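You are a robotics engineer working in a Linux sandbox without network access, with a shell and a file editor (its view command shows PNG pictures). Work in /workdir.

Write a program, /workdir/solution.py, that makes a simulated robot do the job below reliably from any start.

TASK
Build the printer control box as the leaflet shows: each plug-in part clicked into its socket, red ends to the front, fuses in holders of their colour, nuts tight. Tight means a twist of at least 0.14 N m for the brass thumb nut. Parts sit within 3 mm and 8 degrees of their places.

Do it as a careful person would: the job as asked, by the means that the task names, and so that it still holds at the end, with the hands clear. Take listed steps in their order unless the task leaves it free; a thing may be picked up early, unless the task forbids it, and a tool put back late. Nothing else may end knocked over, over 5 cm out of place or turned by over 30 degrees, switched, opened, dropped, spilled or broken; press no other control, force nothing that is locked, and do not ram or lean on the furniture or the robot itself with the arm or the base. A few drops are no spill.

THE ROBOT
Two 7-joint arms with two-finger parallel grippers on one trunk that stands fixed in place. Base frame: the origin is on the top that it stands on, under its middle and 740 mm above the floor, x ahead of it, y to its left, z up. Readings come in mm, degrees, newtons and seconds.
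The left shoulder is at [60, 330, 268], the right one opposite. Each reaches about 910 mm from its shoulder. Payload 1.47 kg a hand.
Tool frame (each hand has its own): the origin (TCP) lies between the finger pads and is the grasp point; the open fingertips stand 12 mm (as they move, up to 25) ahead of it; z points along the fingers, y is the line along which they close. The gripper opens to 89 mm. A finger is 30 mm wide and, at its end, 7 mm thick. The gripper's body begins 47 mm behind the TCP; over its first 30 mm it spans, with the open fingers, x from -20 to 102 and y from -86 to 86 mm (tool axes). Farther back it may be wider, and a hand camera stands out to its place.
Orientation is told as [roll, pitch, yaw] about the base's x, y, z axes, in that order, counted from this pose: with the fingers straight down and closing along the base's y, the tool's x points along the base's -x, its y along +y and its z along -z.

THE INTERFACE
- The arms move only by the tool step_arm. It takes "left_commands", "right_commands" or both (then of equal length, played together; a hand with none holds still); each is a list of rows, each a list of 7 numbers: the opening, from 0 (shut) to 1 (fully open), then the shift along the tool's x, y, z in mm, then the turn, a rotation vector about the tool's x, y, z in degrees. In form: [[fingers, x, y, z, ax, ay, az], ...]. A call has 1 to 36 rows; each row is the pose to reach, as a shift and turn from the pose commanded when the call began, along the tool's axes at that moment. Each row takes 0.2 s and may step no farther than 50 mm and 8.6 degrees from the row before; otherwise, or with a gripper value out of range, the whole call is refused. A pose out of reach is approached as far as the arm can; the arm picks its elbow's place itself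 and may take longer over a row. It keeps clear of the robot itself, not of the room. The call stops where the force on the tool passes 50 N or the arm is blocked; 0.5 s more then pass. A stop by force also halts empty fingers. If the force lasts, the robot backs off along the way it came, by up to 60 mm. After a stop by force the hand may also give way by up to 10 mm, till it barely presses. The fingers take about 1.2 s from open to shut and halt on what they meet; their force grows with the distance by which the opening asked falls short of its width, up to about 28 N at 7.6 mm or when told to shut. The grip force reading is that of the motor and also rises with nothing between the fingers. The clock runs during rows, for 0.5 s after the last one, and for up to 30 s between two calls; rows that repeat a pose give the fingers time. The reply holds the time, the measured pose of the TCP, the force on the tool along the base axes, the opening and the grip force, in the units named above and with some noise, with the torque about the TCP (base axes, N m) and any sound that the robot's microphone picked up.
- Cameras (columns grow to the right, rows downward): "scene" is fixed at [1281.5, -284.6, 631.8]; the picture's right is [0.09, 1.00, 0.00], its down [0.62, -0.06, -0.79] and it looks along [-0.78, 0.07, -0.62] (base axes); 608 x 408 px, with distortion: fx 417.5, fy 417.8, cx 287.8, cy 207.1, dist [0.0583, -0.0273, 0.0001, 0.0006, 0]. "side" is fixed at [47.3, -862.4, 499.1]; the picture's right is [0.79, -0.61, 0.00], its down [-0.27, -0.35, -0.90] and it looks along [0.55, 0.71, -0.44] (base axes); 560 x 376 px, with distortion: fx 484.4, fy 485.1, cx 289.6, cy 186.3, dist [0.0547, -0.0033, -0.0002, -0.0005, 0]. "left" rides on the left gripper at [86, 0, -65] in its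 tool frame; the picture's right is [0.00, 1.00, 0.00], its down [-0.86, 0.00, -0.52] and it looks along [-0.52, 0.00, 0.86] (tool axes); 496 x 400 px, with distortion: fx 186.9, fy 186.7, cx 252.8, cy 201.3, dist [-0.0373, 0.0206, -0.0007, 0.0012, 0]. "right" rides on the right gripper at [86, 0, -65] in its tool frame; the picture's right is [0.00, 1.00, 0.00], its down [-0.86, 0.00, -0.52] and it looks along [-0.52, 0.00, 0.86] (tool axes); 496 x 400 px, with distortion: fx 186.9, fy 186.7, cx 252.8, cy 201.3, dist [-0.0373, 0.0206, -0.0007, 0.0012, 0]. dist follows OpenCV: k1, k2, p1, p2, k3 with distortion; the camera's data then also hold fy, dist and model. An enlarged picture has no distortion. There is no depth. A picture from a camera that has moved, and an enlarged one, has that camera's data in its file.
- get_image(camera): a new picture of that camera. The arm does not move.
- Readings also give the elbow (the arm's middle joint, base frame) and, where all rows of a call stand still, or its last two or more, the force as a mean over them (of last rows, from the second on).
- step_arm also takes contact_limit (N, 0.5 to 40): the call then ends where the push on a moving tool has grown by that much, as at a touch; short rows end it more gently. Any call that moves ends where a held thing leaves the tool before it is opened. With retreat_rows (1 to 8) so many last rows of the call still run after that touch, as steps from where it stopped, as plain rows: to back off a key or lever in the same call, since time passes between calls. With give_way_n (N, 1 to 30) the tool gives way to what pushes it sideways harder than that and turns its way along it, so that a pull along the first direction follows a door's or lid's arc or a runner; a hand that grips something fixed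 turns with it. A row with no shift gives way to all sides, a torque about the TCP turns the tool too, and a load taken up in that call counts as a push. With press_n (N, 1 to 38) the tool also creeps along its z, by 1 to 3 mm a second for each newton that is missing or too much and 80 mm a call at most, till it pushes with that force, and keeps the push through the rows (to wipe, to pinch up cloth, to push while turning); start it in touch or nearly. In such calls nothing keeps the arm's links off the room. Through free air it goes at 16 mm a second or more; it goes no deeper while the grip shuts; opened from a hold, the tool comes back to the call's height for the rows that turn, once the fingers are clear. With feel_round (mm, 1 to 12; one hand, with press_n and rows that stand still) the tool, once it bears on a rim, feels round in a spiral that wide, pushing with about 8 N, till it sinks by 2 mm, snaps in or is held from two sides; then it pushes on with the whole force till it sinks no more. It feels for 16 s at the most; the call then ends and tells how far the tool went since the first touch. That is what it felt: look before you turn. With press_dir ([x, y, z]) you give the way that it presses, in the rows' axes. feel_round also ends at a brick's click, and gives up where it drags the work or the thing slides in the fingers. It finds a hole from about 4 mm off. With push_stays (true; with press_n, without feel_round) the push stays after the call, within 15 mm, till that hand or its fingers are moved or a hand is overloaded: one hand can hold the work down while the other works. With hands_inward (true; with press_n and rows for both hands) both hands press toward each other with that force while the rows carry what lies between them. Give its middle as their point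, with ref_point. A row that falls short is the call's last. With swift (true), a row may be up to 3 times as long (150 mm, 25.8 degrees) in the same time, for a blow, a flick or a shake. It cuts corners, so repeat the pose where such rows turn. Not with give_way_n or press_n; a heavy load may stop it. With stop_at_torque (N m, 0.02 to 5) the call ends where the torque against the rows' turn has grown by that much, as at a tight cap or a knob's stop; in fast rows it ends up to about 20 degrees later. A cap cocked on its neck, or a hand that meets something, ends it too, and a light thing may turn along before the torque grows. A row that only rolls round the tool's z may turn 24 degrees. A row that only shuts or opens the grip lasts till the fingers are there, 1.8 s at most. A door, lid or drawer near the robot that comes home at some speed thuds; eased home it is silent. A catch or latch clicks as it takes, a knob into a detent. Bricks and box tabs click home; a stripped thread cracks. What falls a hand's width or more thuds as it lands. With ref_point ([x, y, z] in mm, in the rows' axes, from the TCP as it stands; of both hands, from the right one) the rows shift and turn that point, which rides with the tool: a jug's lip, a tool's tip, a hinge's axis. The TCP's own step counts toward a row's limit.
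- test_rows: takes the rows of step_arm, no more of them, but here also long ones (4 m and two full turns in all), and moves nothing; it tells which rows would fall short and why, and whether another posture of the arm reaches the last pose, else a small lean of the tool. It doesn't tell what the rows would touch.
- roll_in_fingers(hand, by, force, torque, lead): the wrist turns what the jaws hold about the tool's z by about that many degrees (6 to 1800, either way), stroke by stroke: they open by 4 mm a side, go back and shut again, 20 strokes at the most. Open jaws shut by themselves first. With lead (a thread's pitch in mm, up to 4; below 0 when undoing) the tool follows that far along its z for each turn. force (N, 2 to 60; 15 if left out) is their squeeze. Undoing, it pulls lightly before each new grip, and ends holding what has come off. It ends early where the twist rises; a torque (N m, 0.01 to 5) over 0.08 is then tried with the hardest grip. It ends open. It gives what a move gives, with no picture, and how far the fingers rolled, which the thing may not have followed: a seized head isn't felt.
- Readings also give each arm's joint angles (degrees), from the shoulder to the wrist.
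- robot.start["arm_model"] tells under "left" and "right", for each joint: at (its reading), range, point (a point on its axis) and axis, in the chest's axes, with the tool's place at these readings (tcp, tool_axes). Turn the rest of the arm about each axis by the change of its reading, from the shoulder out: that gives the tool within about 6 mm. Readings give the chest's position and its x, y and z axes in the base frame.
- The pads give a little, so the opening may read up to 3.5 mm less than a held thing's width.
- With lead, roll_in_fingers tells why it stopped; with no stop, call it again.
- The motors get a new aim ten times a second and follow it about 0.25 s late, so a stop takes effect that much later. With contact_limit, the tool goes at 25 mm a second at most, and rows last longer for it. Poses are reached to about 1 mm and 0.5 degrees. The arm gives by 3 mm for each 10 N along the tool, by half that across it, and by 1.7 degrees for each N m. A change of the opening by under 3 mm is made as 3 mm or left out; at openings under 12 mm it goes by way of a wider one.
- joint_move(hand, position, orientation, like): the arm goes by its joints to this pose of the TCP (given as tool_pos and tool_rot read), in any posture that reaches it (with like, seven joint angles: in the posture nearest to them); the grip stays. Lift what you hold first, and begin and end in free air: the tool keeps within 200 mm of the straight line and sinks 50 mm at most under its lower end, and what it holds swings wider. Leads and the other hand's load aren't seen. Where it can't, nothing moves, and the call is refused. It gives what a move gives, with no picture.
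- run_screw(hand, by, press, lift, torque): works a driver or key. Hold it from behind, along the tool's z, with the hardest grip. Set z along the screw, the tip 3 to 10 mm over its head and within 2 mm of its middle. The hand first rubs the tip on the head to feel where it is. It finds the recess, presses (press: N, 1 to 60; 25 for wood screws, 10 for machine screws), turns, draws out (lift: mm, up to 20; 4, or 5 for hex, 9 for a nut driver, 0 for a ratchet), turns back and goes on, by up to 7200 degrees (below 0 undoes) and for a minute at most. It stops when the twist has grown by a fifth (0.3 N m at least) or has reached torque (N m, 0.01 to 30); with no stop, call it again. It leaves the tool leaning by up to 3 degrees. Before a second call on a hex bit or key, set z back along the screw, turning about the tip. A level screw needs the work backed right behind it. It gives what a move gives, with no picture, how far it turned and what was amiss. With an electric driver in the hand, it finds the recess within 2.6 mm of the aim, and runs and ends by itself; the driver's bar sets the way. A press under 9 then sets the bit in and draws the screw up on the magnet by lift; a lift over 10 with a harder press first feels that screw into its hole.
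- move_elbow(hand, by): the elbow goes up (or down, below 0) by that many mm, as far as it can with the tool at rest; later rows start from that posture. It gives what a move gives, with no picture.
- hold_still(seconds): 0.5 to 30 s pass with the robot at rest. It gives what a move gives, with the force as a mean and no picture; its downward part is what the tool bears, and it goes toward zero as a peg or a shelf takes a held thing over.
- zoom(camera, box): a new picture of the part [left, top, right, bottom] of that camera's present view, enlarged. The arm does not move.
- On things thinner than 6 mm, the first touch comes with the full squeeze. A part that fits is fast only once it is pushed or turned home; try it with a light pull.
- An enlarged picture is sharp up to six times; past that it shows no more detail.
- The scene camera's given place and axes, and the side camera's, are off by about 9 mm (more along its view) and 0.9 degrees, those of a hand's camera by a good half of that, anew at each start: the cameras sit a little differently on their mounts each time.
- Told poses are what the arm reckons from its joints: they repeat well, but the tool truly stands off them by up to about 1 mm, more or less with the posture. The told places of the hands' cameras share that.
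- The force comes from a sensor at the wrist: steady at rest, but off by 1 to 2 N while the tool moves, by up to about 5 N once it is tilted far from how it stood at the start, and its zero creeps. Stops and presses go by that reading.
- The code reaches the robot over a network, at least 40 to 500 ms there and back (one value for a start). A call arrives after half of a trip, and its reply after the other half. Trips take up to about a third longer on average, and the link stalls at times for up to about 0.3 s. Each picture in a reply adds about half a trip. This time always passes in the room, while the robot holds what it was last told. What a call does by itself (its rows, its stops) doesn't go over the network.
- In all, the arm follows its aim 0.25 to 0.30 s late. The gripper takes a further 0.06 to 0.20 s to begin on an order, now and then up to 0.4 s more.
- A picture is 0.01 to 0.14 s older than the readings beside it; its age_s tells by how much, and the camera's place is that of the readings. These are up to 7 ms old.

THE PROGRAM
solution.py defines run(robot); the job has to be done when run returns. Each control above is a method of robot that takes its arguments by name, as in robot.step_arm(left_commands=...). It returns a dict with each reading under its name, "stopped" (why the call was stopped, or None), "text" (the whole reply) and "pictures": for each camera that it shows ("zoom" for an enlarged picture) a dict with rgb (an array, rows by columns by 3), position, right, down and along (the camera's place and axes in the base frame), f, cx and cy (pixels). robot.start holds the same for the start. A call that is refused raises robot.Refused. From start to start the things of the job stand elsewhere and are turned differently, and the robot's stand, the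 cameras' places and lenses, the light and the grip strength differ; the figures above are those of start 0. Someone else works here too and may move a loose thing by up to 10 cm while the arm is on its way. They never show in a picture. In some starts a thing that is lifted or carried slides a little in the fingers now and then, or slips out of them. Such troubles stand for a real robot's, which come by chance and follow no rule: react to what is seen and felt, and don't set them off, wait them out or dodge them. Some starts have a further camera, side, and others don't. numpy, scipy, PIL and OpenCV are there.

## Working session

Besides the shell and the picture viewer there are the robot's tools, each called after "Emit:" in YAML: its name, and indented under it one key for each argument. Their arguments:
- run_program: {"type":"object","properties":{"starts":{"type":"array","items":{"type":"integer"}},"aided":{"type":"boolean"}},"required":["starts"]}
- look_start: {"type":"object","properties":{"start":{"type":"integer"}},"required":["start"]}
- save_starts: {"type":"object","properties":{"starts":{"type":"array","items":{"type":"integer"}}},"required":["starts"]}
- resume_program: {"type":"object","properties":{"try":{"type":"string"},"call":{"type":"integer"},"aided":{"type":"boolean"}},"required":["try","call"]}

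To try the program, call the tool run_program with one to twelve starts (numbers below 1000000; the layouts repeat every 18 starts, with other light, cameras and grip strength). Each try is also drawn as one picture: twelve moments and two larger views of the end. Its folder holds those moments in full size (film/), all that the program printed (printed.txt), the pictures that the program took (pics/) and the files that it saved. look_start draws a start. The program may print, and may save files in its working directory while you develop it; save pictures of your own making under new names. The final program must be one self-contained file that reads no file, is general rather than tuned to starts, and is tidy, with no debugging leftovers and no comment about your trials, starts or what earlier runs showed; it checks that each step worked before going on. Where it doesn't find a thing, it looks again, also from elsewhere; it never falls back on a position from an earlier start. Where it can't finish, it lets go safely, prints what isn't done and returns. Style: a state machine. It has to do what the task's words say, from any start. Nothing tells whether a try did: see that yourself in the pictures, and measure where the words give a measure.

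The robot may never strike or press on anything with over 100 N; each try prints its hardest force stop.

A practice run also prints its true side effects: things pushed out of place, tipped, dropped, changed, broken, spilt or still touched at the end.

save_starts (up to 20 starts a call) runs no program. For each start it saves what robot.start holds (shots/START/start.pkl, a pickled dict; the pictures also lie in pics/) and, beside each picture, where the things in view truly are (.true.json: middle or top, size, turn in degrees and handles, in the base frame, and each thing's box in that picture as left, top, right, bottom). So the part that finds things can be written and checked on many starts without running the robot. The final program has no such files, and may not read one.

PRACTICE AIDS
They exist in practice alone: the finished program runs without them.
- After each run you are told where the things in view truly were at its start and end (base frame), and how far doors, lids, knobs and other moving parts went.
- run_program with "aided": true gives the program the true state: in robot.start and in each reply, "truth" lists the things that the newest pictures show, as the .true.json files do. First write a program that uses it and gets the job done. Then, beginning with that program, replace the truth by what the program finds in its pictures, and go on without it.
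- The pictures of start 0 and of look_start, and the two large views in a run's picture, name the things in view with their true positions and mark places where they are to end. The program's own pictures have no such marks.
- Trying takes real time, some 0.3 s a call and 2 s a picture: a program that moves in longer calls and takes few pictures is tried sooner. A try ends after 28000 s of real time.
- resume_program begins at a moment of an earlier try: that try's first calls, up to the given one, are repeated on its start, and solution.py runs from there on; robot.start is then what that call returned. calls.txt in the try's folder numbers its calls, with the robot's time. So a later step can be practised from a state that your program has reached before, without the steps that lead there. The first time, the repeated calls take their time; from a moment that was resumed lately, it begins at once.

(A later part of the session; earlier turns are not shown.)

```bash
cd /workdir && cat src/c_shapes.py src/d_models.py src/g_boxes.py src/g_kinds.py
```

```text
# ----------------------------------------------------------------------------
# Shapes: unions of convex solids, with points on their edges and faces
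# ----------------------------------------------------------------------------
@dataclass
class Solid:
    corners: np.ndarray
    stuff: str


def block(stuff, xs, ys, zs, bevel=0.0):
    """A box with optional bevelled edges; a single number is a size about zero."""
    spans = np.array([(-s / 2, s / 2) if np.isscalar(s) else s for s in (xs, ys, zs)], float)
    corners = np.array(list(itertools.product(*spans)))
    if bevel:
        inward = bevel * np.sign(spans.mean(1) - corners)
        corners = np.vstack([corners + inward * (1 - axis) for axis in np.eye(3)])
    return Solid(corners, stuff)


def prism(stuff, axis, span, outline):
    """A convex outline, given in the two other axes, drawn out along an axis."""
    span = (-span / 2, span / 2) if np.isscalar(span) else span
    return Solid(np.array([np.insert(np.array(p, float), axis, s) for s in span for p in outline]), stuff)


def rod(stuff, centre, radius, span, axis=2, sides=16):
    angles = np.arange(sides) * 2 * np.pi / sides
    radius *= 2 / (1 + np.cos(np.pi / sides))
    return prism(stuff, axis, span, np.array(centre) + radius * np.c_[np.cos(angles), np.sin(angles)])


def collar(stuff, centre, inner, wall, zs, bevel, gap=0.0, front=None):
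    """Four walls round an opening, bevelled at its mouth; a gap in the front wall is a keyway."""
    (x, y), (a, b), (z0, z1) = centre, np.array(inner) / 2, zs

    def profile(at, half, sign):
        steps = [(0, z0), (wall, z0), (wall, z1), (bevel, z1), (0, z1 - bevel * np.sign(z1 - z0))]
        return [(at + sign * (half + d), z) for d, z in steps]

    walls = [prism(stuff, 1, (y - b - wall, y + b + wall), profile(x, a, sign)) for sign in (-1, 1)]
    walls.append(prism(stuff, 0, (x - a, x + a), profile(y, b, 1)))
    spans = [(x - a, x - gap / 2), (x + gap / 2, x + a)] if gap else [(x - a, x + a)]
    return walls + [prism(front or stuff, 0, span, profile(y, b, -1)) for span in spans]


def face_planes(corners):
    planes = []
    for plane in ConvexHull(corners).equations:
        if not planes or np.max(np.array(planes)[:, :3] @ plane[:3]) < 0.99999:
            planes.append(plane)
    return np.array(planes)


def evenly(weights, count):
    """Indices drawn at even steps, each in proportion to its weight."""
    return np.searchsorted(np.cumsum(weights), (np.arange(count) + 0.5) * np.sum(weights) / max(count, 1))


class Shape:
    """What a thing looks like: its solids, and points along the edges that can show."""

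    def __init__(self, solids, spacing=1.5):
        self.solids = solids
        self.faces = [face_planes(solid.corners) for solid in solids]
        self.planes = np.vstack(self.faces).astype(np.float32)
        self.first_plane = np.cumsum([0] + [len(f) for f in self.faces[:-1]])
        corners = np.vstack([solid.corners for solid in solids])
        self.hull = corners[ConvexHull(corners).vertices]
        self.low, self.high = corners.min(0), corners.max(0)
        self.middle = (self.low + self.high) / 2
        self.radius = np.linalg.norm(self.hull - self.middle, axis=1).max()
        self.stuffs, self.spacing = sorted({solid.stuff for solid in solids}), spacing
        self._sample_edges(spacing)
        self._sample_faces(self.radius / 14)

    def inside(self, points):
        """For each point and each solid, whether the point lies in it."""
        depth = points.astype(np.float32) @ self.planes[:, :3].T + self.planes[:, 3]
        return np.maximum.reduceat(depth, self.first_plane, axis=1) < 0

    def _sample_edges(self, spacing):
        rows = []
        for index, (solid, planes) in enumerate(zip(self.solids, self.faces)):
            on = np.abs(solid.corners @ planes[:, :3].T + planes[:, 3]) < 1e-4
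            for f, g in zip(*np.nonzero(np.triu(on.T.astype(int) @ on, 1) == 2)):
                a, b = solid.corners[on[:, f] & on[:, g]]
                length = np.linalg.norm(b - a)
                count = int(length / spacing + 0.7)
                rows += [[*(a + (b - a) * (k + 0.5) / count), *((b - a) / length), *planes[f, :3], *planes[g, :3], index]
                         for k in range(count)]
        rows = np.array(rows)
        points, first, second = rows[:, :3], rows[:, 6:9], rows[:, 9:12]
        stuffs = np.array([solid.stuff for solid in self.solids])
        alike = stuffs[rows[:, 12].astype(int), None] == stuffs
        bend = np.sum(first * second, 1, keepdims=True)
        over = [self.inside(points + 0.06 * n - 0.12 * (m - bend * n)) for n, m in ((first, second), (second, first))]
        past = [self.inside(points - 0.02 * n + 0.12 * (m - bend * n)) for n, m in ((first, second), (second, first))]
        covered = self.inside(points + 0.06 * (first + second)).any(1)
        flush = ~covered & ((past[0] & alike).any(1) | (past[1] & alike).any(1))
        keep = ~flush & ~(over[0].any(1) & over[1].any(1))
        self.edge_points, self.edge_ways = points[keep], rows[keep, 3:6]
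        self.edge_normals = np.stack([first[keep], second[keep]])
        self.edge_soft = bend[keep, 0] > 0.9
        self.edge_solid = rows[keep, 12].astype(int)

    def _sample_faces(self, spacing):
        points, normals, stuffs = [], [], []
        for solid in self.solids:
            hull = ConvexHull(solid.corners)
            a, b, c = solid.corners[hull.simplices].transpose(1, 0, 2)
            areas = np.linalg.norm(np.cross(b - a, c - a), axis=1) / 2
            chosen = evenly(areas, round(areas.sum() / spacing**2))
            u, v = (np.arange(len(chosen))[:, None] * step % 1 for step in (0.7549, 0.5698))
            points.append(a[chosen] + np.sqrt(u) * ((b - a)[chosen] + v * (c - b)[chosen]))
            normals.append(hull.equations[chosen, :3])
            stuffs += [self.stuffs.index(solid.stuff)] * len(chosen)
        points, normals = np.vstack(points), np.vstack(normals)
        bare = ~self.inside(points + 0.02 * normals).any(1)
        self.face_points, self.face_normals, self.face_stuffs = points[bare], normals[bare], np.array(stuffs)[bare]
        self.face_area = spacing**2

    def hides(self, points, eye, grow=-0.03):
        """Whether the shape lies between each point and the eye (all in the shape's frame)."""
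        start = points.astype(np.float32) @ self.planes[:, :3].T + (self.planes[:, 3] - np.float32(grow))
        end = self.planes[:, :3] @ eye.astype(np.float32) + (self.planes[:, 3] - np.float32(grow))
        with np.errstate(divide="ignore", invalid="ignore"):
            crossing = start / (start - end)
        entering = start >= end
        enter = np.maximum.reduceat(np.where(entering, crossing, 0), self.first_plane, axis=1)
        leave = np.minimum.reduceat(np.where(entering, 1, crossing), self.first_plane, axis=1)
        return (np.maximum(enter, 0) < np.minimum(leave, 1)).any(1)

    def seen_faces(self, eye):
        """The face points that an eye sees, and the area that each stands for."""
        sight = eye - self.face_points
        facing = np.sum(self.face_normals * sight, 1) / np.linalg.norm(sight, axis=1)
        chosen = np.nonzero(facing > 0)[0]
        chosen = chosen[~self.hides(self.face_points[chosen], eye, -0.01)]
        return chosen, facing[chosen] * self.face_area

    def seen_edges(self, eye):
        sight = eye - self.edge_points
        sight /= np.linalg.norm(sight, axis=1, keepdims=True)
        facing = np.sum(self.edge_normals * sight, 2) > 0
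        chosen = np.nonzero(np.where(self.edge_soft, facing[0] != facing[1], facing.any(0)))[0]
        return chosen[~self.hides(self.edge_points[chosen], eye)]


# ----------------------------------------------------------------------------
# The kit: its parts, and their places as the leaflet shows them.
# Every part's frame has its origin under its foot, z up and -y to the front.
# ----------------------------------------------------------------------------
SIGNS = (-1, 1)
BOARD = np.array([(-370.0, -130.0), (370.0, 170.0)])  # the kit board's corners, from the box's middle
BOARD_THICKNESS = 12.0
FUSE_HOLDERS = [(135, -66), (185, -66)]  # on the kit board
MAINBOARD_RISE = 8.0  # of its supports on the kit board
MAINBOARD_STAND = block("", (-273, -137), (59, 151), (0, MAINBOARD_RISE - 1))
PCB_TOP = 1.6
PLUG_HEIGHT = 7.0
PINS = [(62, -40), (-62, -40), (-62, 40), (62, 28)]
STUDS = [(-79, 36), (79, -36)]
NOTCHES = [(-88.5, -12), (88.5, 12)]
SOCKETS = {"driver": [(x, 27) for x in (-46, -23, 0, 23, 46)], "relay": [(44, -3)], "wifi": [(-46, -3)],
           "terminal": [(x, -33) for x in (-43, -19, 5)], "yellow fuse": [(48, -31)], "red fuse": [(29, -31)]}


def plug(stuff, width, depth, keyed=False):
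    corners = [(sx * (width / 2 - inset), sy * (depth / 2 - inset), z)
               for sx in SIGNS for sy in SIGNS for inset, z in ((0.7, 0), (0, 0.7), (0, PLUG_HEIGHT + 0.4))]
    key = [block(stuff, 2.6, (-depth / 2 - 1.8, -depth / 2), (0.6, PLUG_HEIGHT))] if keyed else []
    return [Solid(np.array(corners), stuff)] + key


def driver_solids():
    fins = [block("blue", (x - 0.7, x + 0.7), 12.9, (11.8, 21.7)) for x in np.linspace(-5.8, 5.8, 5)]
    return plug("black", 13, 18, True) + fins + [
        block("white", 15, (-7, 10.3), (7, 8.6)), block("red", 15, (-10.9, -7), (7, 9.1)), block("blue", 13, 12.9, (8.6, 11.8))]


def terminal_solids():
    screws = [rod("metal", (x, 0), 1.9, (20, 21.05)) for x in (-3.8, 3.8)]
    mouths = [block("black", (x - 2.6, x + 2.6), (-6.1, -5), (9.5, 14.5)) for x in (-3.8, 3.8)]
    return plug("green", 13, 9, True) + [block("green", 15, 12, (7, 21), 0.8)] + screws + mouths


def relay_solids():
    return plug("black", 16, 12) + [block("blue", 19, 15, (7, 22), 0.6)]


def wifi_solids():
    tracks = [block("brass", (x - 0.5, x + 0.5), 12, (8, 8.65)) for x in (-11, -9, -7)]
    return plug("black", 18, 11, True) + tracks + [
        block("purple", 24.8, 15.9, (7, 8.6)), block("metal", (-4.5, 11.5), 13, (8, 17.5), 0.5)]


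def fuse_solids(colour):
    return [block(colour, 5.5, 19, (6.8, 20), 0.8)] + [block("metal", 0.8, (y - 2.6, y + 2.6), (0, 7.5)) for y in (-4.6, 4.6)]


def grommet_solids():
    outline = [(1.85, 21.7), (6, 21.7), (6, 0), (3.2, 0), (1.85, 1.4)]
    flanges = [prism("black", 1, 23.6, [(sign * x, z) for x, z in outline]) for sign in SIGNS]
    return flanges + [block("black", 3.7, 15.4, (4.2, 21.7)), rod("black", (0, 12.6), 3.1, 12.6, axis=0)]


def fan_solids():
    outline = [(sx * x, sy * y) for sx in SIGNS for sy in SIGNS for x, y in ((20, 18), (18, 20))]
    marks = [rod("metal", (16 * sx, 16 * sy), 1.4, (19, 20.05)) for sx in SIGNS for sy in SIGNS]
    return marks + [prism("black", 2, (0, 20), outline), rod("white", (0, 0), 7.7, (19, 20.2), sides=24),
                    rod("black", (0, 0), 18.4, (19, 20.1), sides=32)]


def guard_solids():
    bars = [prism("yellow", 2, (7.4, 8.95), [(sign * x, y) for x, y in ((-21, -19.9), (-19.9, -21), (21, 19.9), (19.9, 21))])
            for sign in SIGNS]
    return collar("yellow", (0, 0), (40.5, 40.5), 3.3, (9, 0), 0.8) + bars


def nut_solids():
    return [rod("brass", (0, 0), 9.6, (0, 12), sides=24), rod("black", (0, 0), 2.8, (-0.05, 12.05))]


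def lid_solids():
    skirts = [block("grey", 173, sorted((52 * sign, 55 * sign)), (0, 30)) for sign in SIGNS]
    holes = [rod("hole", stud, 3.5, (32, 33.05)) for stud in STUDS] + [rod("hole", (0, 0), 17.5, (32, 33.05), sides=24)]
    return [block("grey", 180, 110, (30, 33))] + skirts + holes + collar("grey", (0, 0), (40.6, 40.6), 3.1, (33, 43), 1.2)


def mainboard_solids():
    zs = (PCB_TOP, PCB_TOP + 6)
    solids = [block("green", 136, 92, (0, PCB_TOP)), block("metal", 36, (-9, 3), (PCB_TOP, 5))]
    solids += [block("metal", (x - 1, x + 1), (-9, 3), (5, 21.6)) for x in np.linspace(-17, 17, 9)]
    solids += collar("blue", *SOCKETS["relay"], (16.6, 12.6), 2.1, zs, 0.8)
    solids += collar("purple", *SOCKETS["wifi"], (18.6, 11.6), 2.1, zs, 0.8, 4)
    for at in SOCKETS["driver"]:
        solids += collar("black", at, (13.6, 18.6), 2.1, zs, 0.8, 4, "red")
    for at in SOCKETS["terminal"]:
        solids += collar("green", at, (13.6, 9.6), 2.1, zs, 0.8, 4)
    for colour in ("yellow", "red"):
        solids += collar(colour, *SOCKETS[f"{colour} fuse"], (4.2, 16), 2.1, (PCB_TOP, PCB_TOP + 6.5), 0.8)
    for at in PINS:
        solids += [rod("brass", at, 4, (1, PCB_TOP + 0.04)), rod("hole", at, 2.35, (1, PCB_TOP + 0.08))]
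    return solids


def box_walls():
    walls = []
    for sign in SIGNS:
        xs, notch = sorted((87 * sign, 90 * sign)), 12 * sign
        walls += [block("orange", 174, sorted((52 * sign, 55 * sign)), (0, 16)), block("orange", xs, (notch - 8, notch + 8), (0, 28))]
        walls += [prism("orange", 0, xs, [(55 * u, 0), (55 * u, 46), (notch + 10 * u, 46), (notch + 8 * u, 44), (notch + 8 * u, 0)])
                  for u in SIGNS]
        walls += [block("black", 195.2, sorted((55 * sign, 62.6 * sign)), (0, 3.9)),
                  block("black", sorted((90 * sign, 97.6 * sign)), 110, (0, 3.9))]
    for stud in STUDS:
        walls += [rod("orange", stud, 7, (4, 46)), rod("metal", stud, 2.5, (46, 61))]
    return walls + [block("orange", 174, 104, (0, 4))]


def fuse_holders():
    return [wall for at in FUSE_HOLDERS for wall in collar("black", at, (4, 15.4), 3, (0, 5.5), 0.8)]


def box_bosses():
    return ([rod("orange", at, 4.5, (4, 10)) for at in PINS + [(20, 0), (-20, 0), (62, 41)]]
            + [rod("orange", at, 1.9, (10, 16)) for at in PINS])


# ----------------------------------------------------------------------------
# Clearance between sets of oriented boxes
# ----------------------------------------------------------------------------
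@dataclass
class Boxes:
    centres: np.ndarray
    axes: np.ndarray
    halves: np.ndarray

    @staticmethod
    def around(solids):
        low, high = (np.array([f(solid.corners, axis=0) for solid in solids]) for f in (np.min, np.max))
        return Boxes((low + high) / 2, np.tile(np.eye(3), (len(low), 1, 1)), (high - low) / 2)

    @staticmethod
    def join(sets):
        return Boxes(*(np.concatenate([getattr(s, name) for s in sets]) for name in ("centres", "axes", "halves")))

    def at(self, T):
        return Boxes(apply(T, self.centres), T[:3, :3] @ self.axes, self.halves)

    def grown(self, by):
        return Boxes(self.centres, self.axes, self.halves + by)

    def only(self, chosen):
        return Boxes(self.centres[chosen], self.axes[chosen], self.halves[chosen])

    def hides(self, points, eye):
        """Whether a box lies between each point and the eye."""
        hidden = np.zeros(len(points), bool)
        if not len(points):
            return hidden
        middle = points.mean(0)
        reach = np.linalg.norm(points - middle, axis=1).max() + np.linalg.norm(eye - middle) / 20
        for k in np.nonzero(self.distances(np.linspace(middle, eye, 11)).min(0) < reach)[0]:
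            start, way = (eye - self.centres[k]) @ self.axes[k], (points - eye) @ self.axes[k] + 1e-9
            if np.any(np.abs(start) > self.halves[k]):
                a, b = (-self.halves[k] - start) / way, (self.halves[k] - start) / way
                hidden |= np.minimum(a, b).max(1, initial=0) < np.maximum(a, b).min(1, initial=1)
        return hidden

    def distances(self, points):
        """From each point to each box."""
        local = np.einsum("pbi,bij->pbj", points[:, None] - self.centres, self.axes)
        return np.linalg.norm(np.maximum(np.abs(local) - self.halves, 0), axis=2)

    def clearance(self, others, shifts=np.zeros((1, 3)), enough=25.0):
        """The gap to the other boxes, for each shift of these; below zero they overlap."""
        sweep = np.linalg.norm(self.halves, axis=1) + np.linalg.norm(shifts, axis=1).max() + enough
        i, j = np.nonzero(others.distances(self.centres) < sweep[:, None])
        A, B = self.axes[i].transpose(0, 2, 1), others.axes[j].transpose(0, 2, 1)
        skew = np.cross(A[:, :, None], B[:, None]).reshape(-1, 9, 3)
        length = np.linalg.norm(skew, axis=2, keepdims=True)
        lines = np.concatenate([A, B, np.where(length > 1e-3, skew / np.maximum(length, 1e-3), A[:, :1])], 1)
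        spans = (np.abs(lines @ self.axes[i]) @ self.halves[i, :, None] + np.abs(lines @ others.axes[j]) @ others.halves[j, :, None])
        apart = lines @ (self.centres[i] - others.centres[j])[:, :, None]
        near = (np.abs(apart) - spans).max((1, 2), initial=-np.inf) < np.linalg.norm(shifts, axis=1).max() + enough
        return (np.abs(apart[near] + lines[near] @ shifts.T) - spans[near]).max(1).min(0, initial=enough)


# ----------------------------------------------------------------------------
# The hand's and the arm's bulk
# ----------------------------------------------------------------------------
FULL_OPENING = 89.0
PAD_HALF_WIDTH = 15.0
CAMERA_MOUNT = pose([86, 0, -65], np.array([[0, 1, 0], [-0.856, 0, -0.517], [-0.517, 0, 0.856]]).T)


def fingertip(opening):
    """How far the fingertips stand ahead of the TCP; they swing on 55 mm links."""
    return np.sqrt(55**2 - ((opening - 18) / 2) ** 2) - 29.8


def hand_boxes(opening, shut_to=None, spare=0.0):
    """The hand in its own frame, with the room that the fingers sweep while they shut, and room to spare behind them."""
    shut_to = opening if shut_to is None else shut_to
    tip, inner, outer = max(fingertip(opening), fingertip(shut_to)), shut_to / 2, opening / 2
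    solids = [block("", 46, 110, (-77, -44)), block("", 82, 136, (-150, -74)), block("", (20, 104), 60, (-130, -52)),
              block("", (60, 120), 60, (-115, -72)), block("", 96, 96, (-295, -150))]
    for sign in SIGNS:
        for width, thick, zs in ((2 * PAD_HALF_WIDTH, 7.2, (tip - 3, tip)), (32, 8.2, (tip - 17, tip - 3)), (32, 10.5, (tip - 42, tip - 17)),
                                 (20, 18, (tip - 42, tip - 17)), (34, 35, (tip - 62, tip - 42)), (34, 43, (-95, tip - 58))):
            solids.append(block("", width, sorted((sign * inner, sign * (outer + thick))), zs))
    boxes = Boxes.around(solids)
    return boxes.grown(spare * ramp(tip - boxes.centres[:, 2:], 35, 85))


def link_boxes(points):
    """The elbow, the forearm and the wrist, from the arm's joint points."""
    sets = []
    for a, b, radius in ((points[2], points[3], 70), (points[3], points[4], 52), (points[4], points[4] + (points[6] - points[4]) / 3, 50)):
        bar = Boxes.around([block("", 2 * radius, 2 * radius, (-radius, np.linalg.norm(b - a) + radius))])
        sets.append(bar.at(pose(a, swing(EZ, b - a))))
    return Boxes.join(sets)


# ----------------------------------------------------------------------------
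# Kinds of parts
# ----------------------------------------------------------------------------
@dataclass(eq=False)
class Handle:
    """A block of a part that the fingers can shut on, along one of the part's axes."""

    axis: int
    low: np.ndarray
    high: np.ndarray
    cost: float

    @property
    def width(self):
        return (self.high - self.low)[self.axis]


def handles(axes, xs, ys, zs, cost=0.0):
    corners = block("", xs, ys, zs).corners
    return [Handle("xyz".index(axis), corners.min(0), corners.max(0), cost) for axis in axes]


class Kind:
    """A kind of part: its shape, the colour that marks it out, its handles and the ways it can lie."""

    def __init__(self, name, count, solids, mark, grips, symmetry=1, tumbles=True, bulk=None, reversible=False):
        self.name, self.count, self.mark, self.handles, self.tumbles = name, count, mark, grips, tumbles
        self.shape = Shape(solids, 1.0 if tumbles else 2.5)
        self.boxes = Boxes.around(bulk or solids)
        self.symmetries = np.array([turn(EZ, 360 * k / symmetry) for k in range(symmetry)])
        self.spins = self.symmetries[:max(symmetry // 2, 1)]
        if reversible:
            self.symmetries = np.vstack([self.symmetries, self.symmetries @ turn(EX, 180)])
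        ups = [up for up in itertools.product((0, 1, -1), repeat=3) if any(up)]
        self.rests = [swing(up, EZ) for up in (ups if tumbles else itertools.product((0, 1, -1), (0, 1, -1), (10,)))]

    def turned(self, T, axes):
        """The pose T, turned about the part's middle by a turn given in the part's frame."""
        return T @ pose(self.shape.middle - axes @ self.shape.middle, axes)

    @cached_property
    def aspects(self):
        return Aspects(self.shape, 48 if self.tumbles else 128)


KINDS = {kind.name: kind for kind in (
    Kind("mainboard", 1, mainboard_solids(), "green", handles("y", 36, (-9, 3), (2, 21.6)), tumbles=False),
    Kind("lid", 1, lid_solids(), "grey", handles("xy", 46.8, 46.8, (33, 43)), 2, tumbles=False,
         bulk=[block("", 180, 110, (30, 33)), block("", 173, 110, (0, 30)), block("", 46.8, 46.8, (33, 43))]),
    Kind("guard", 1, guard_solids(), "yellow", handles("x", 47.1, 47.1, (0, 9)), 4),
    Kind("fan", 1, fan_solids(), "black", handles("x", 40, 40, (0, 20)) + handles("z", 40, 40, (0, 20), 3), 4),
    Kind("nut", 2, nut_solids(), "brass", handles("x", 19.2, 8, (0, 12)) + handles("z", 14, 14, (0, 12), 3), 24, reversible=True),
    Kind("driver", 5, driver_solids(), "blue", handles("xy", 13, 12.9, (9, 21.7)) + handles("xy", 15, (-10.9, 10.3), (7, 8.6), 1)
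         + handles("z", 13, 12.9, (0, 21.7), 1)),
    Kind("relay", 1, relay_solids(), "blue", handles("xy", 19, 15, (7, 22)) + handles("z", 16, 12, (0, 22), 1), 2),
    Kind("terminal", 3, terminal_solids(), "green", handles("xy", 15, 12, (7, 21)) + handles("z", 13, 9, (0, 21), 1)),
    Kind("red fuse", 1, fuse_solids("red"), "red", handles("xy", 5.5, 19, (7, 20)), 2),
    Kind("yellow fuse", 1, fuse_solids("yellow"), "yellow", handles("xy", 5.5, 19, (7, 20)), 2),
    Kind("wifi", 1, wifi_solids(), "purple", handles("xy", (-4.5, 11.5), 13, (8.6, 17.5)) + handles("xy", 24.8, 15.9, (7, 8.6), 2)
         + handles("z", (-4.5, 9), 11, (0, 17.5), 1)),
    Kind("grommet", 2, grommet_solids(), "black", handles("xy", 12, 23.6, (0, 21.7)) + handles("z", 12, 23.6, (0, 21.7), 1), 2))}
BOX = Kind("box", 1, box_walls(), "orange", [], tumbles=False)
HOLDERS = Kind("fuse holders", 1, fuse_holders(), "black", [])


@dataclass(eq=False)
class Thing:
    """One part, where it was last seen."""

    kind: Kind
    pose: np.ndarray
    score: float = 1.0

    @property
    def middle(self):
        return apply(self.pose, self.kind.shape.middle)

    @property
    def boxes(self):
        return self.kind.boxes.at(self.pose)

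    @property
    def corners(self):
        return apply(self.pose, self.kind.shape.hull)
```

```bash
cd /workdir && cat src/l_bench.py src/m_eyes.py src/k_find.py
```

```text
# ----------------------------------------------------------------------------
# The bench: what stands where
# ----------------------------------------------------------------------------
LEAFLET_WIDTH, LEAFLET_HEIGHT, LEAFLET_LEAN = 420.0, 305.0, 28.0
SEARCH_AREA = np.array([(-510.0, -192.0), (510.0, 300.0)])  # from the box's middle
FOUND = 0.42  # the score from which a part counts as seen


def robot_boxes(shoulders):
    solids = [block("", 104, 104, (-30, 60)), block("", (-30, 85), 56, (-30, 120)), block("", 40, 40, (0, 700))]
    for x, y, _ in shoulders:
        solids.append(block("", (x - 80, x + 82), (y - 62, y + 62), (-30, 0)))
    slab = Boxes.around([block("", 100, 26, (0, 330)), block("", 126, 33, (0, 14))])
    return Boxes.join([Boxes.around(solids)] + [slab.at(pose((x, y, 0), turn(EZ, yaw))) for x, y, _ in shoulders for yaw in range(0, 180, 30)])


@dataclass(frozen=True)
class Joint:
    """How a part goes into its seat; the heights are those of the part over the seat."""

    mouth: float  # where it meets the rim
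    inside: float  # below this it has found the opening
    snaps: bool = True  # whether it has to be pushed home
    most_lean: float = 10.0  # of the tool


PLUG = Joint(6.0, 3.0)
HOLDER = Joint(5.5, 2.5, False, 60)


@dataclass(eq=False)
class Place:
    """Where a part belongs: a pose on its host."""

    name: str
    kind: Kind
    host: object  # the box, or the place of the part that carries this one
    offset: tuple
    joint: Joint
    part: Thing = None

    @property
    def carrier(self):
        return self.host.part if isinstance(self.host, Place) else self.host

    @property
    def pose(self):
        return self.carrier.pose @ pose(self.offset)


def leaflet_places(box):
    """All places, in the leaflet's order."""
    def each(name, host, spots, z, joint):
        return [Place(name + f" {k + 1}" * (len(spots) > 1), KINDS[name], host, (*spot, z), joint) for k, spot in enumerate(spots)]

    board, = each("mainboard", box, [(0, 0)], 10, Joint(6, 2, False, 25))
    lid, = each("lid", box, [(0, 0)], 16, Joint(30, 3, False, 60))
    plugs = [place for name, spots in SOCKETS.items() for place in each(name, board, spots, PCB_TOP, PLUG)]
    return [board, *plugs, *each("grommet", box, NOTCHES, 24, Joint(22, 12)), lid, *each("nut", box, STUDS, 49, Joint(12, 13, False, 1)),
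            *each("fan", lid, [(0, 0)], 33, Joint(10, 6)), *each("guard", lid, [(0, 0)], 45.6, Joint(7.4, 4.5))]


class Bench:
    """The fixed things, and the parts that have been found."""

    def __init__(self, kit, shoulders):
        self.kit, self.to_kit = kit, inverse(kit)
        self.ground = None
        self.things = []
        self.box = Thing(BOX, kit)
        self.places = leaflet_places(self.box)
        self.mistaken = []  # finds that a close look did not bear out
        self.floor = Boxes.around([block("", *BOARD.T, (-100, 0)), block("", 2400, 2400, (-300, -BOARD_THICKNESS))]).at(kit)
        self.fixtures = Boxes.join([Boxes.around(box_walls() + box_bosses() + fuse_holders() + [MAINBOARD_STAND]).at(kit), robot_boxes(shoulders)])
        self.beyond = Boxes.around([block("", 1600, (SEARCH_AREA[1, 1], 900), (-50, 70))]).at(kit)
        self.leaflet = self.leaflet_boxes(0, BOARD[1, 1], 0, 740)
        self.unexplored = Boxes.around([block("", *SEARCH_AREA.T, (0, 55))]).at(kit)

    def leaflet_boxes(self, x, y, yaw, width=LEAFLET_WIDTH):
        foot = self.kit @ pose((x, y, -BOARD_THICKNESS), turn(EZ, yaw) @ turn(EX, -LEAFLET_LEAN))
        return Boxes.around([block("", width + 16, (-1, 200), (0, LEAFLET_HEIGHT))]).at(foot)

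    def standing(self, without=()):
        """All that rises above the table and the kit board."""
        return Boxes.join([self.fixtures, self.leaflet] + [thing.boxes for thing in self.things if thing not in without])

    def obstacles(self, without=()):
        return Boxes.join([self.floor, self.beyond, self.standing(without)] + ([] if self.things else [self.unexplored]))

    def of_kind(self, kind):
        return [thing for thing in self.things if thing.kind is kind]

    def free_holders(self):
        holders = [Place("spare holder", None, Thing(HOLDERS, self.kit), (*at, 0), HOLDER) for at in FUSE_HOLDERS]
        return [place for place in holders if all(np.linalg.norm(thing.middle - apply(place.pose, 10 * EZ)) > 9 for thing in self.things)]

    def screen(self, views, without=()):
        for view in views:
            view.screens = Boxes.join([view.hand, self.standing(without), self.floor.grown(-3).only([0])])

    def floors(self, kind, point, leeway):
        """The levels on which a part near a point may rest."""
        top, inset, reach = self.kit[2, 3], self.ground.inset(point), leeway + kind.shape.radius
        if kind.name == "mainboard":
            return [top + MAINBOARD_RISE]
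        if np.all(np.abs(apply(self.to_kit, point)[:2]) < (90, 55)):
            return list(top + np.arange(4, 62, 4.0))
        return [top] if inset > reach else [top - BOARD_THICKNESS] if inset < -reach else list(top - np.arange(0, 13, 4.0))

    def find_leaflet(self, views):
        """Its foot is where the dark table ends behind the kit board, along a line of its width."""
        points = grid(np.arange(-520, 520, 2.0), np.arange(150, 420, 2.0), -BOARD_THICKNESS)
        flat, near = apply(self.kit, points), points[..., 1] < BOARD[1, 1] + 45
        total, count = np.zeros(points.shape[:2]), np.zeros(points.shape[:2])
        for view in views:
            view.screens = Boxes.join([view.hand] + [thing.boxes.grown(3) for thing in self.of_kind(KINDS["lid"])])
            seen = view.shows(view.project(flat), 3) & (self.ground.inset(view.on_level(view.project(flat), self.kit[2, 3])) < -2)
            if seen.sum() > 500:
                seen[seen] = view.sees(flat[seen])
            if np.sum(seen & near) > 500:
                tone = sample(view.smooth, view.project(flat))[..., 0] + 1
                total += seen * (2 * ramp(tone / np.percentile(tone[seen & near], 40), 1.15, 1.5) - 1)
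                count += seen
        paper = (total / np.maximum(count, 1)).astype(np.float32)
        along = np.linspace(-0.49, 0.49, 30) * LEAFLET_WIDTH
        ends = np.array([-0.5, 0.5]) * LEAFLET_WIDTH
        probes = [(lattice(along, (3, 6)), 1), (lattice(along, (-3, -10, -20)), -1),
                  (lattice(ends * 0.985, range(4, 40, 6)), 0.2), (lattice(ends * 1.03, range(-10, 10, 6)), -0.2)]
        lines = lattice(np.arange(-200, 201, 8.0), np.arange(BOARD[1, 1], 350, 2.0), np.arange(-25, 25.1, 1.0))
        lines = lines[lines[:, 1] - LEAFLET_WIDTH / 2 * np.abs(np.sin(np.radians(lines[:, 2]))) > BOARD[1, 1]]
        middles, ways = lines[:, :1] + 1j * lines[:, 1:2] - complex(*points[0, 0, :2]), np.exp(1j * np.radians(lines[:, 2:]))
        scores = 0
        for offsets, weight in probes:
            cells = (middles + ways * (offsets @ (1, 1j))) / 2
            scores = scores + weight * ndimage.map_coordinates(paper, [cells.imag, cells.real], order=0).mean(1)
        if scores.max() > 0.8:
            self.leaflet = self.leaflet_boxes(*lines[np.argmax(scores)])

    def chart(self, views, marks):
        """A grid over the search area, and how much of each mark the views show at its points."""
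        points = apply(self.kit, grid(*(np.arange(*span, 3.0) for span in SEARCH_AREA.T)))
        points[..., 2] = self.ground.level(points) + 9
        self.screen(views)
        total, count = np.zeros((2, len(marks), *points.shape[:2]))
        for view in views:
            seen = view.shows(view.project(points), 3)
            seen[seen] = view.sees(points[seen])
            bare = seen.copy()
            if "black" in marks:
                behind = view.on_level(view.project(points[seen]), points[seen][:, 2:] - 11)
                bare[seen] = view.sees(behind) & (apply(self.to_kit, behind)[:, 1] > SEARCH_AREA[0, 1])
            for window in ndimage.find_objects(seen.astype(int)):
                shares = np.maximum(self.ground.evidence(view, points[window], marks), 0)
                if "black" in marks:
                    shares[marks.index("black")] = np.maximum(shares[marks.index("black")], self.ground.roughness(view, points[window]))
                weights = np.array([bare if mark == "black" else seen for mark in marks])
                total[(..., *window)] += shares * weights[(..., *window)]
                count += weights
        total *= ramp(self.ground.inset(points), -170, -20)
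        return points, dict(zip(marks, total / np.maximum(count, min(2, len(views)))))

    def best_views(self, views, point, radius, count=4):
        """The sharpest views of a point, each from another side."""
        rim = point + radius * np.array([EX, -EX, EY, -EY, 0 * EZ])
        worth = np.array([view.sees(rim).mean() ** 3 * view.f / np.linalg.norm(view.eye - point) for view in views])
        chosen = []
        while len(chosen) < count and worth.max() > 0.1:
            chosen.append(views[np.argmax(worth)])
            worth *= [ramp(np.linalg.norm(view.eye - chosen[-1].eye), 10, 100) for view in views]
        return chosen

    def candidates(self, views, points, chart, kinds):
        """Poses for these kinds, tried where their mark shows most."""
        radius = max(kind.shape.radius for kind in kinds)
        chart = cv2.GaussianBlur(chart, (0, 0), radius / 8) - cv2.GaussianBlur(chart, (0, 0), radius / 3)
        lacking = sum(kind.count - len(self.of_kind(kind)) for kind in kinds)
        found = []
        for _ in range(lacking + 7):
            peak = np.unravel_index(np.argmax(chart), chart.shape)
            if chart[peak] < 0.02 or sum(thing.score > FOUND + 0.2 for thing in found) >= lacking:
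                break
            centre, leeway = points[peak] + (0, 0, radius / 6 * (radius > 50)), 4 + radius / 3
            chart[np.linalg.norm(points - points[peak], axis=2) < 1.1 * radius] = 0
            chosen = self.best_views(views, centre, 0.7 * radius)
            if chosen:
                rivals = [Thing(kind, *search_pose(kind, chosen, self.ground, centre, leeway, self.floors(kind, centre, leeway), 3))
                          for kind in kinds]
                best = max(rivals, key=lambda thing: thing.score)
                twins = [thing for thing in found if np.linalg.norm(thing.middle - best.middle) < 0.7 * radius]
                if all(twin.score < best.score for twin in twins):
                    found = [thing for thing in found if thing not in twins] + [best]
        return found

    def discover(self, views):
        """Adds the parts that the views show and that are still unaccounted for, the large ones first."""
        for smallest, largest in ((50, 200), (0, 50)):
            kinds = [k for k in KINDS.values() if len(self.of_kind(k)) < k.count and smallest < k.shape.radius < largest]
            if kinds:
                points, charts = self.chart(views, sorted({kind.mark for kind in kinds}))
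            for (mark, _), group in itertools.groupby(kinds, key=lambda kind: (kind.mark, kind.shape.radius > 22)):
                found = self.candidates(views, points, charts[mark], list(group))
                for thing in sorted(found, key=lambda thing: -thing.score):
                    doubted = any(old.kind is thing.kind and np.linalg.norm(old.middle - thing.middle) < 6 for old in self.mistaken)
                    crowded = any(thing.boxes.clearance(other.boxes, enough=1.0)[0] < -3 for other in self.things)
                    if thing.score > FOUND + (0.15 if doubted or crowded else -0.12) and len(self.of_kind(thing.kind)) < thing.kind.count:
                        self.things.append(thing)
                        near = np.linalg.norm(points - thing.middle, axis=2) < thing.kind.shape.radius + 20
                        near[near] = thing.boxes.distances(points[near]).min(1) < 4 + thing.kind.shape.radius / 10
                        for chart in charts.values():
                            chart[near] = 0
                self.screen(views)
            if smallest and kinds:
                self.find_leaflet(views)


# ----------------------------------------------------------------------------
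# Looking with the hand's camera
# ----------------------------------------------------------------------------
# (lean of the line of sight, tilt of the tool, cost)
STANCES = ((35, 0, 0), (42, 18, 8), (52, 38, 20), (62, 52, 35), (22, -12, 25), (68, 62, 60))
# (bearing from the arm's own, lean, tilt, distance)
CALIBRATION_VIEWS = ((-130, 25, 0, 230), (-70, 45, 30, 230), (-10, 15, -5, 200), (20, 50, 40, 260), (70, 40, 15, 220), (130, 25, 0, 230))


def angle_apart(a, b):
    return np.abs((np.asarray(a) - b + 180) % 360 - 180)


class Eyes:
    """Takes the hand's camera to where it sees what is asked for."""

    def __init__(self, arm, bench):
        self.arm, self.bench = arm, bench

    def go_to_any(self, goals, costs, suits=lambda goal: True):
        """Goes to the cheapest goal that the arm can take; its index."""
        obstacles, bulk = self.bench.obstacles(), self.arm.bulk()
        joints, reached = self.arm.kinematics.solve(goals)
        order = np.argsort(np.array(costs) + 0.15 * np.abs(joints - self.arm.joints).max(1))
        fit = (k for k in order if reached[k] and bulk.at(goals[k]).clearance(obstacles)[0] > 12
               and link_boxes(self.arm.kinematics.chain(joints[k])[0][0]).clearance(obstacles, enough=1.0)[0] > -15 and suits(goals[k]))
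        for k in itertools.islice(fit, 5):
            try:
                self.arm.travel(goals[k], obstacles, joints[k])
                return k
            except Setback:
                continue
        raise Setback("there is no place to look from")

    def stand_to_see(self, target, away, bearing_cost, stances=STANCES, without=()):
        choices = list(itertools.product(range(0, 360, 15), stances))
        goals = []
        for bearing, (lean, tilt, _) in choices:
            axes = turn(EZ, bearing) @ turn(EY, -tilt) @ DOWN
            goals.append(pose(target + away * turn(EZ, bearing) @ turn(EY, -lean) @ EZ - axes @ CAMERA_MOUNT[:3, 3], axes))
        screens, rim = self.bench.standing(without), target + lattice((-8, 8), (-8, 8), (0,))
        hidden = [screens.hides(rim, (goal @ CAMERA_MOUNT)[:3, 3]).mean() if without else 0 for goal in goals]
        costs = [bearing_cost(bearing) + stance[2] + 150 * share for (bearing, stance), share in zip(choices, hidden)]
        return choices[self.go_to_any(goals, costs)][0]

    def box_views(self, spin):
        kit, views = self.bench.kit, []
        outward = heading(kit[:3, 3] - self.arm.kinematics.shoulder) + spin
        for bearing, lean, tilt, away in CALIBRATION_VIEWS:
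            self.stand_to_see(apply(kit, (0, 0, 20)), away, partial(angle_apart, outward + bearing), ((lean, tilt, 0), (25, 0, 30)))
            views.append(self.arm.look(apply(kit, block("", 180, 110, (0, 55)).corners), 25))
            views[-1].screens = views[-1].hand.grown(4)
        return views

    def close_views(self, thing, bearings, count=2):
        """Pictures of a part from sides other than the given bearings, which are added to."""
        radius, views = thing.kind.shape.radius, []

        def sameness(bearing):
            return sum(weight * max(80 - angle_apart(bearing, used), 0) for used, weight in zip(bearings[::-1], (1.5, 0.6, 0.6)))

        for _ in range(count):
            bearings.append(self.stand_to_see(thing.middle, 145 + 0.6 * radius, sameness, without=[thing]))
            views.append(self.arm.look(thing.corners, 22))
        return views

    def survey_views(self, height, stations, spin):
        """Pictures of the whole search area, from stations along the kit board, facing its back and then its front."""
        kit, views = self.bench.kit, []
        tiles = lattice(np.linspace(-400, 400, 5), (-80, 165), (0,))
        for x, facing in [(x, 1) for x in stations] + [(x, -1) for x in stations[::-1]]:
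            shares = np.linspace(1, 0.4, 9)
            goals = [kit @ pose((x * share, 20 - 35 * facing, height), turn(EZ, 90 * facing + spin) @ DOWN) for share in shares]
            try:
                self.go_to_any(goals, -1000 * shares, lambda goal: np.linalg.norm((goal[:3, 3] - self.arm.kinematics.shoulder)[:2]) > 235)
            except Setback:
                continue
            views.append(self.arm.look(apply(kit, tiles), 200))
            for tile in tiles:
                if np.linalg.norm((apply(kit, tile) - views[-1].eye)[:2]) < 360:
                    views.append(self.arm.look(apply(kit, block("", 210, 245, (-12, 0)).corners + tile), 0))
        return views


# ----------------------------------------------------------------------------
# Finding the box, and the hand camera's true place on its mount
# ----------------------------------------------------------------------------
def guess_kit(views):
    """The rough pose of the orange box, from pictures that show the whole table."""
    points = grid(np.arange(0, 1200, 5.0), np.arange(-700, 700, 5.0), 20.0)
    seen = np.array([view.shows(view.project(points)) for view in views])
    flats = [hue_saturation(sample(view.rgb, view.project(points))) for view in views]
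    orange, blue, green = (np.sum(seen * [tint(flat, *colour) for flat in flats], 0) / np.maximum(seen.sum(0), 2)
                           for colour in ((18, 22, 0.45), (208, 25, 0.17), (135, 28, 0.35)))

    def share(image, T, xs, ys):
        patch = apply(T, grid(np.arange(*xs, 8.0), np.arange(*ys, 8.0)))
        return sample(image, (patch[..., :2] - points[0, 0, :2]) / 5).mean()

    vote = cv2.GaussianBlur(orange, (0, 0), 8) * cv2.GaussianBlur(blue, (0, 0), 30)
    peak = np.unravel_index(np.argmax(vote), vote.shape)
    weights = orange**2 * (np.linalg.norm(points - points[peak], axis=2) < 140)
    if vote[peak] < 0.02:
        raise Setback("the box is not in view")
    centre = np.tensordot(weights, points, 2) / weights.sum()
    return max((pose(centre - 12 * EZ, turn(EZ, yaw)) for yaw in range(0, 360, 2)),
               key=lambda T: share(orange, T, (-88, 89), (-52, 53)) + 2 * share(blue, T, (-380, 381), (-120, 170))
               + 0.5 * share(green, T, (-270, -140), (60, 150)))


def outline_reach(view, near, ways):
    """How far the orange patch nearest to a point reaches in each direction of the picture."""
    mask = cv2.morphologyEx((tint(hue_saturation(view.rgb), 18, 22, 0.3) > 0.5).astype(np.uint8), cv2.MORPH_OPEN, np.ones((3, 3)))
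    count, labels, stats, middles = cv2.connectedComponentsWithStats(mask)
    if count < 2:
        raise Setback("the box is not in view")
    worth = stats[1:, cv2.CC_STAT_AREA] / (80 + np.linalg.norm(middles[1:] - view.project(near), axis=1))
    pixels = cv2.convexHull(cv2.findNonZero((labels == 1 + np.argmax(worth)).astype(np.uint8)))[:, 0]
    return (pixels @ ways.T).max(0) + 0.5


def calibrate(views, kit):
    """The box's pose and the camera's correction: first by the box's outline, then by all its edges."""
    walls = Shape(box_walls(), 3.0)
    corners = block("", 180, 110, (3, 46)).corners
    ways = np.array([turn(EZ, angle)[:2, 0] for angle in range(0, 360, 10)])
    reaches = [outline_reach(view, kit[:3, 3], ways) for view in views]

    def unpack(x):
        return kit @ pose(x[:3], turn(EZ, x[3])), pose(x[4:7], turn(x[7:], 1))

    def misfit(x):
        T, correction = unpack(x)
        for view in views:
            view.camera = view.told @ correction
        gaps = [(view.project(apply(T, corners)) @ ways.T).max(0) - reach for view, reach in zip(views, reaches)]
        return np.concatenate(gaps + [x[4:7] / 4, x[7:] / 0.4])

    x = np.zeros(10)
    for loss, scale in (("soft_l1", 5.0), ("cauchy", 1.5)):
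        x = least_squares(misfit, x, loss=loss, f_scale=scale).x
    kit, correction = unpack(x)
    for reach in (3, 2.5, 2, 2, 1.5, 1.3, 1.3, 1.3):
        for view in views:
            view.camera = view.told @ correction
        matches = [match_edges(walls, kit, view, visible_edges(walls, kit, view), reach) for view in views]
        rows = np.vstack([np.hstack([pose_rows(m, kit), -pose_rows(m, view.camera)]) for m, view in zip(matches, views)])
        step = robust_step(rows, np.concatenate([m.gaps for m in matches]), np.concatenate([m.strengths for m in matches]), reach,
                           block_diag(LEVEL, FREE))
        kit, correction = kit @ nudge(step[:6]), correction @ nudge(step[6:])
    return kit, correction, edge_score(matches)
```

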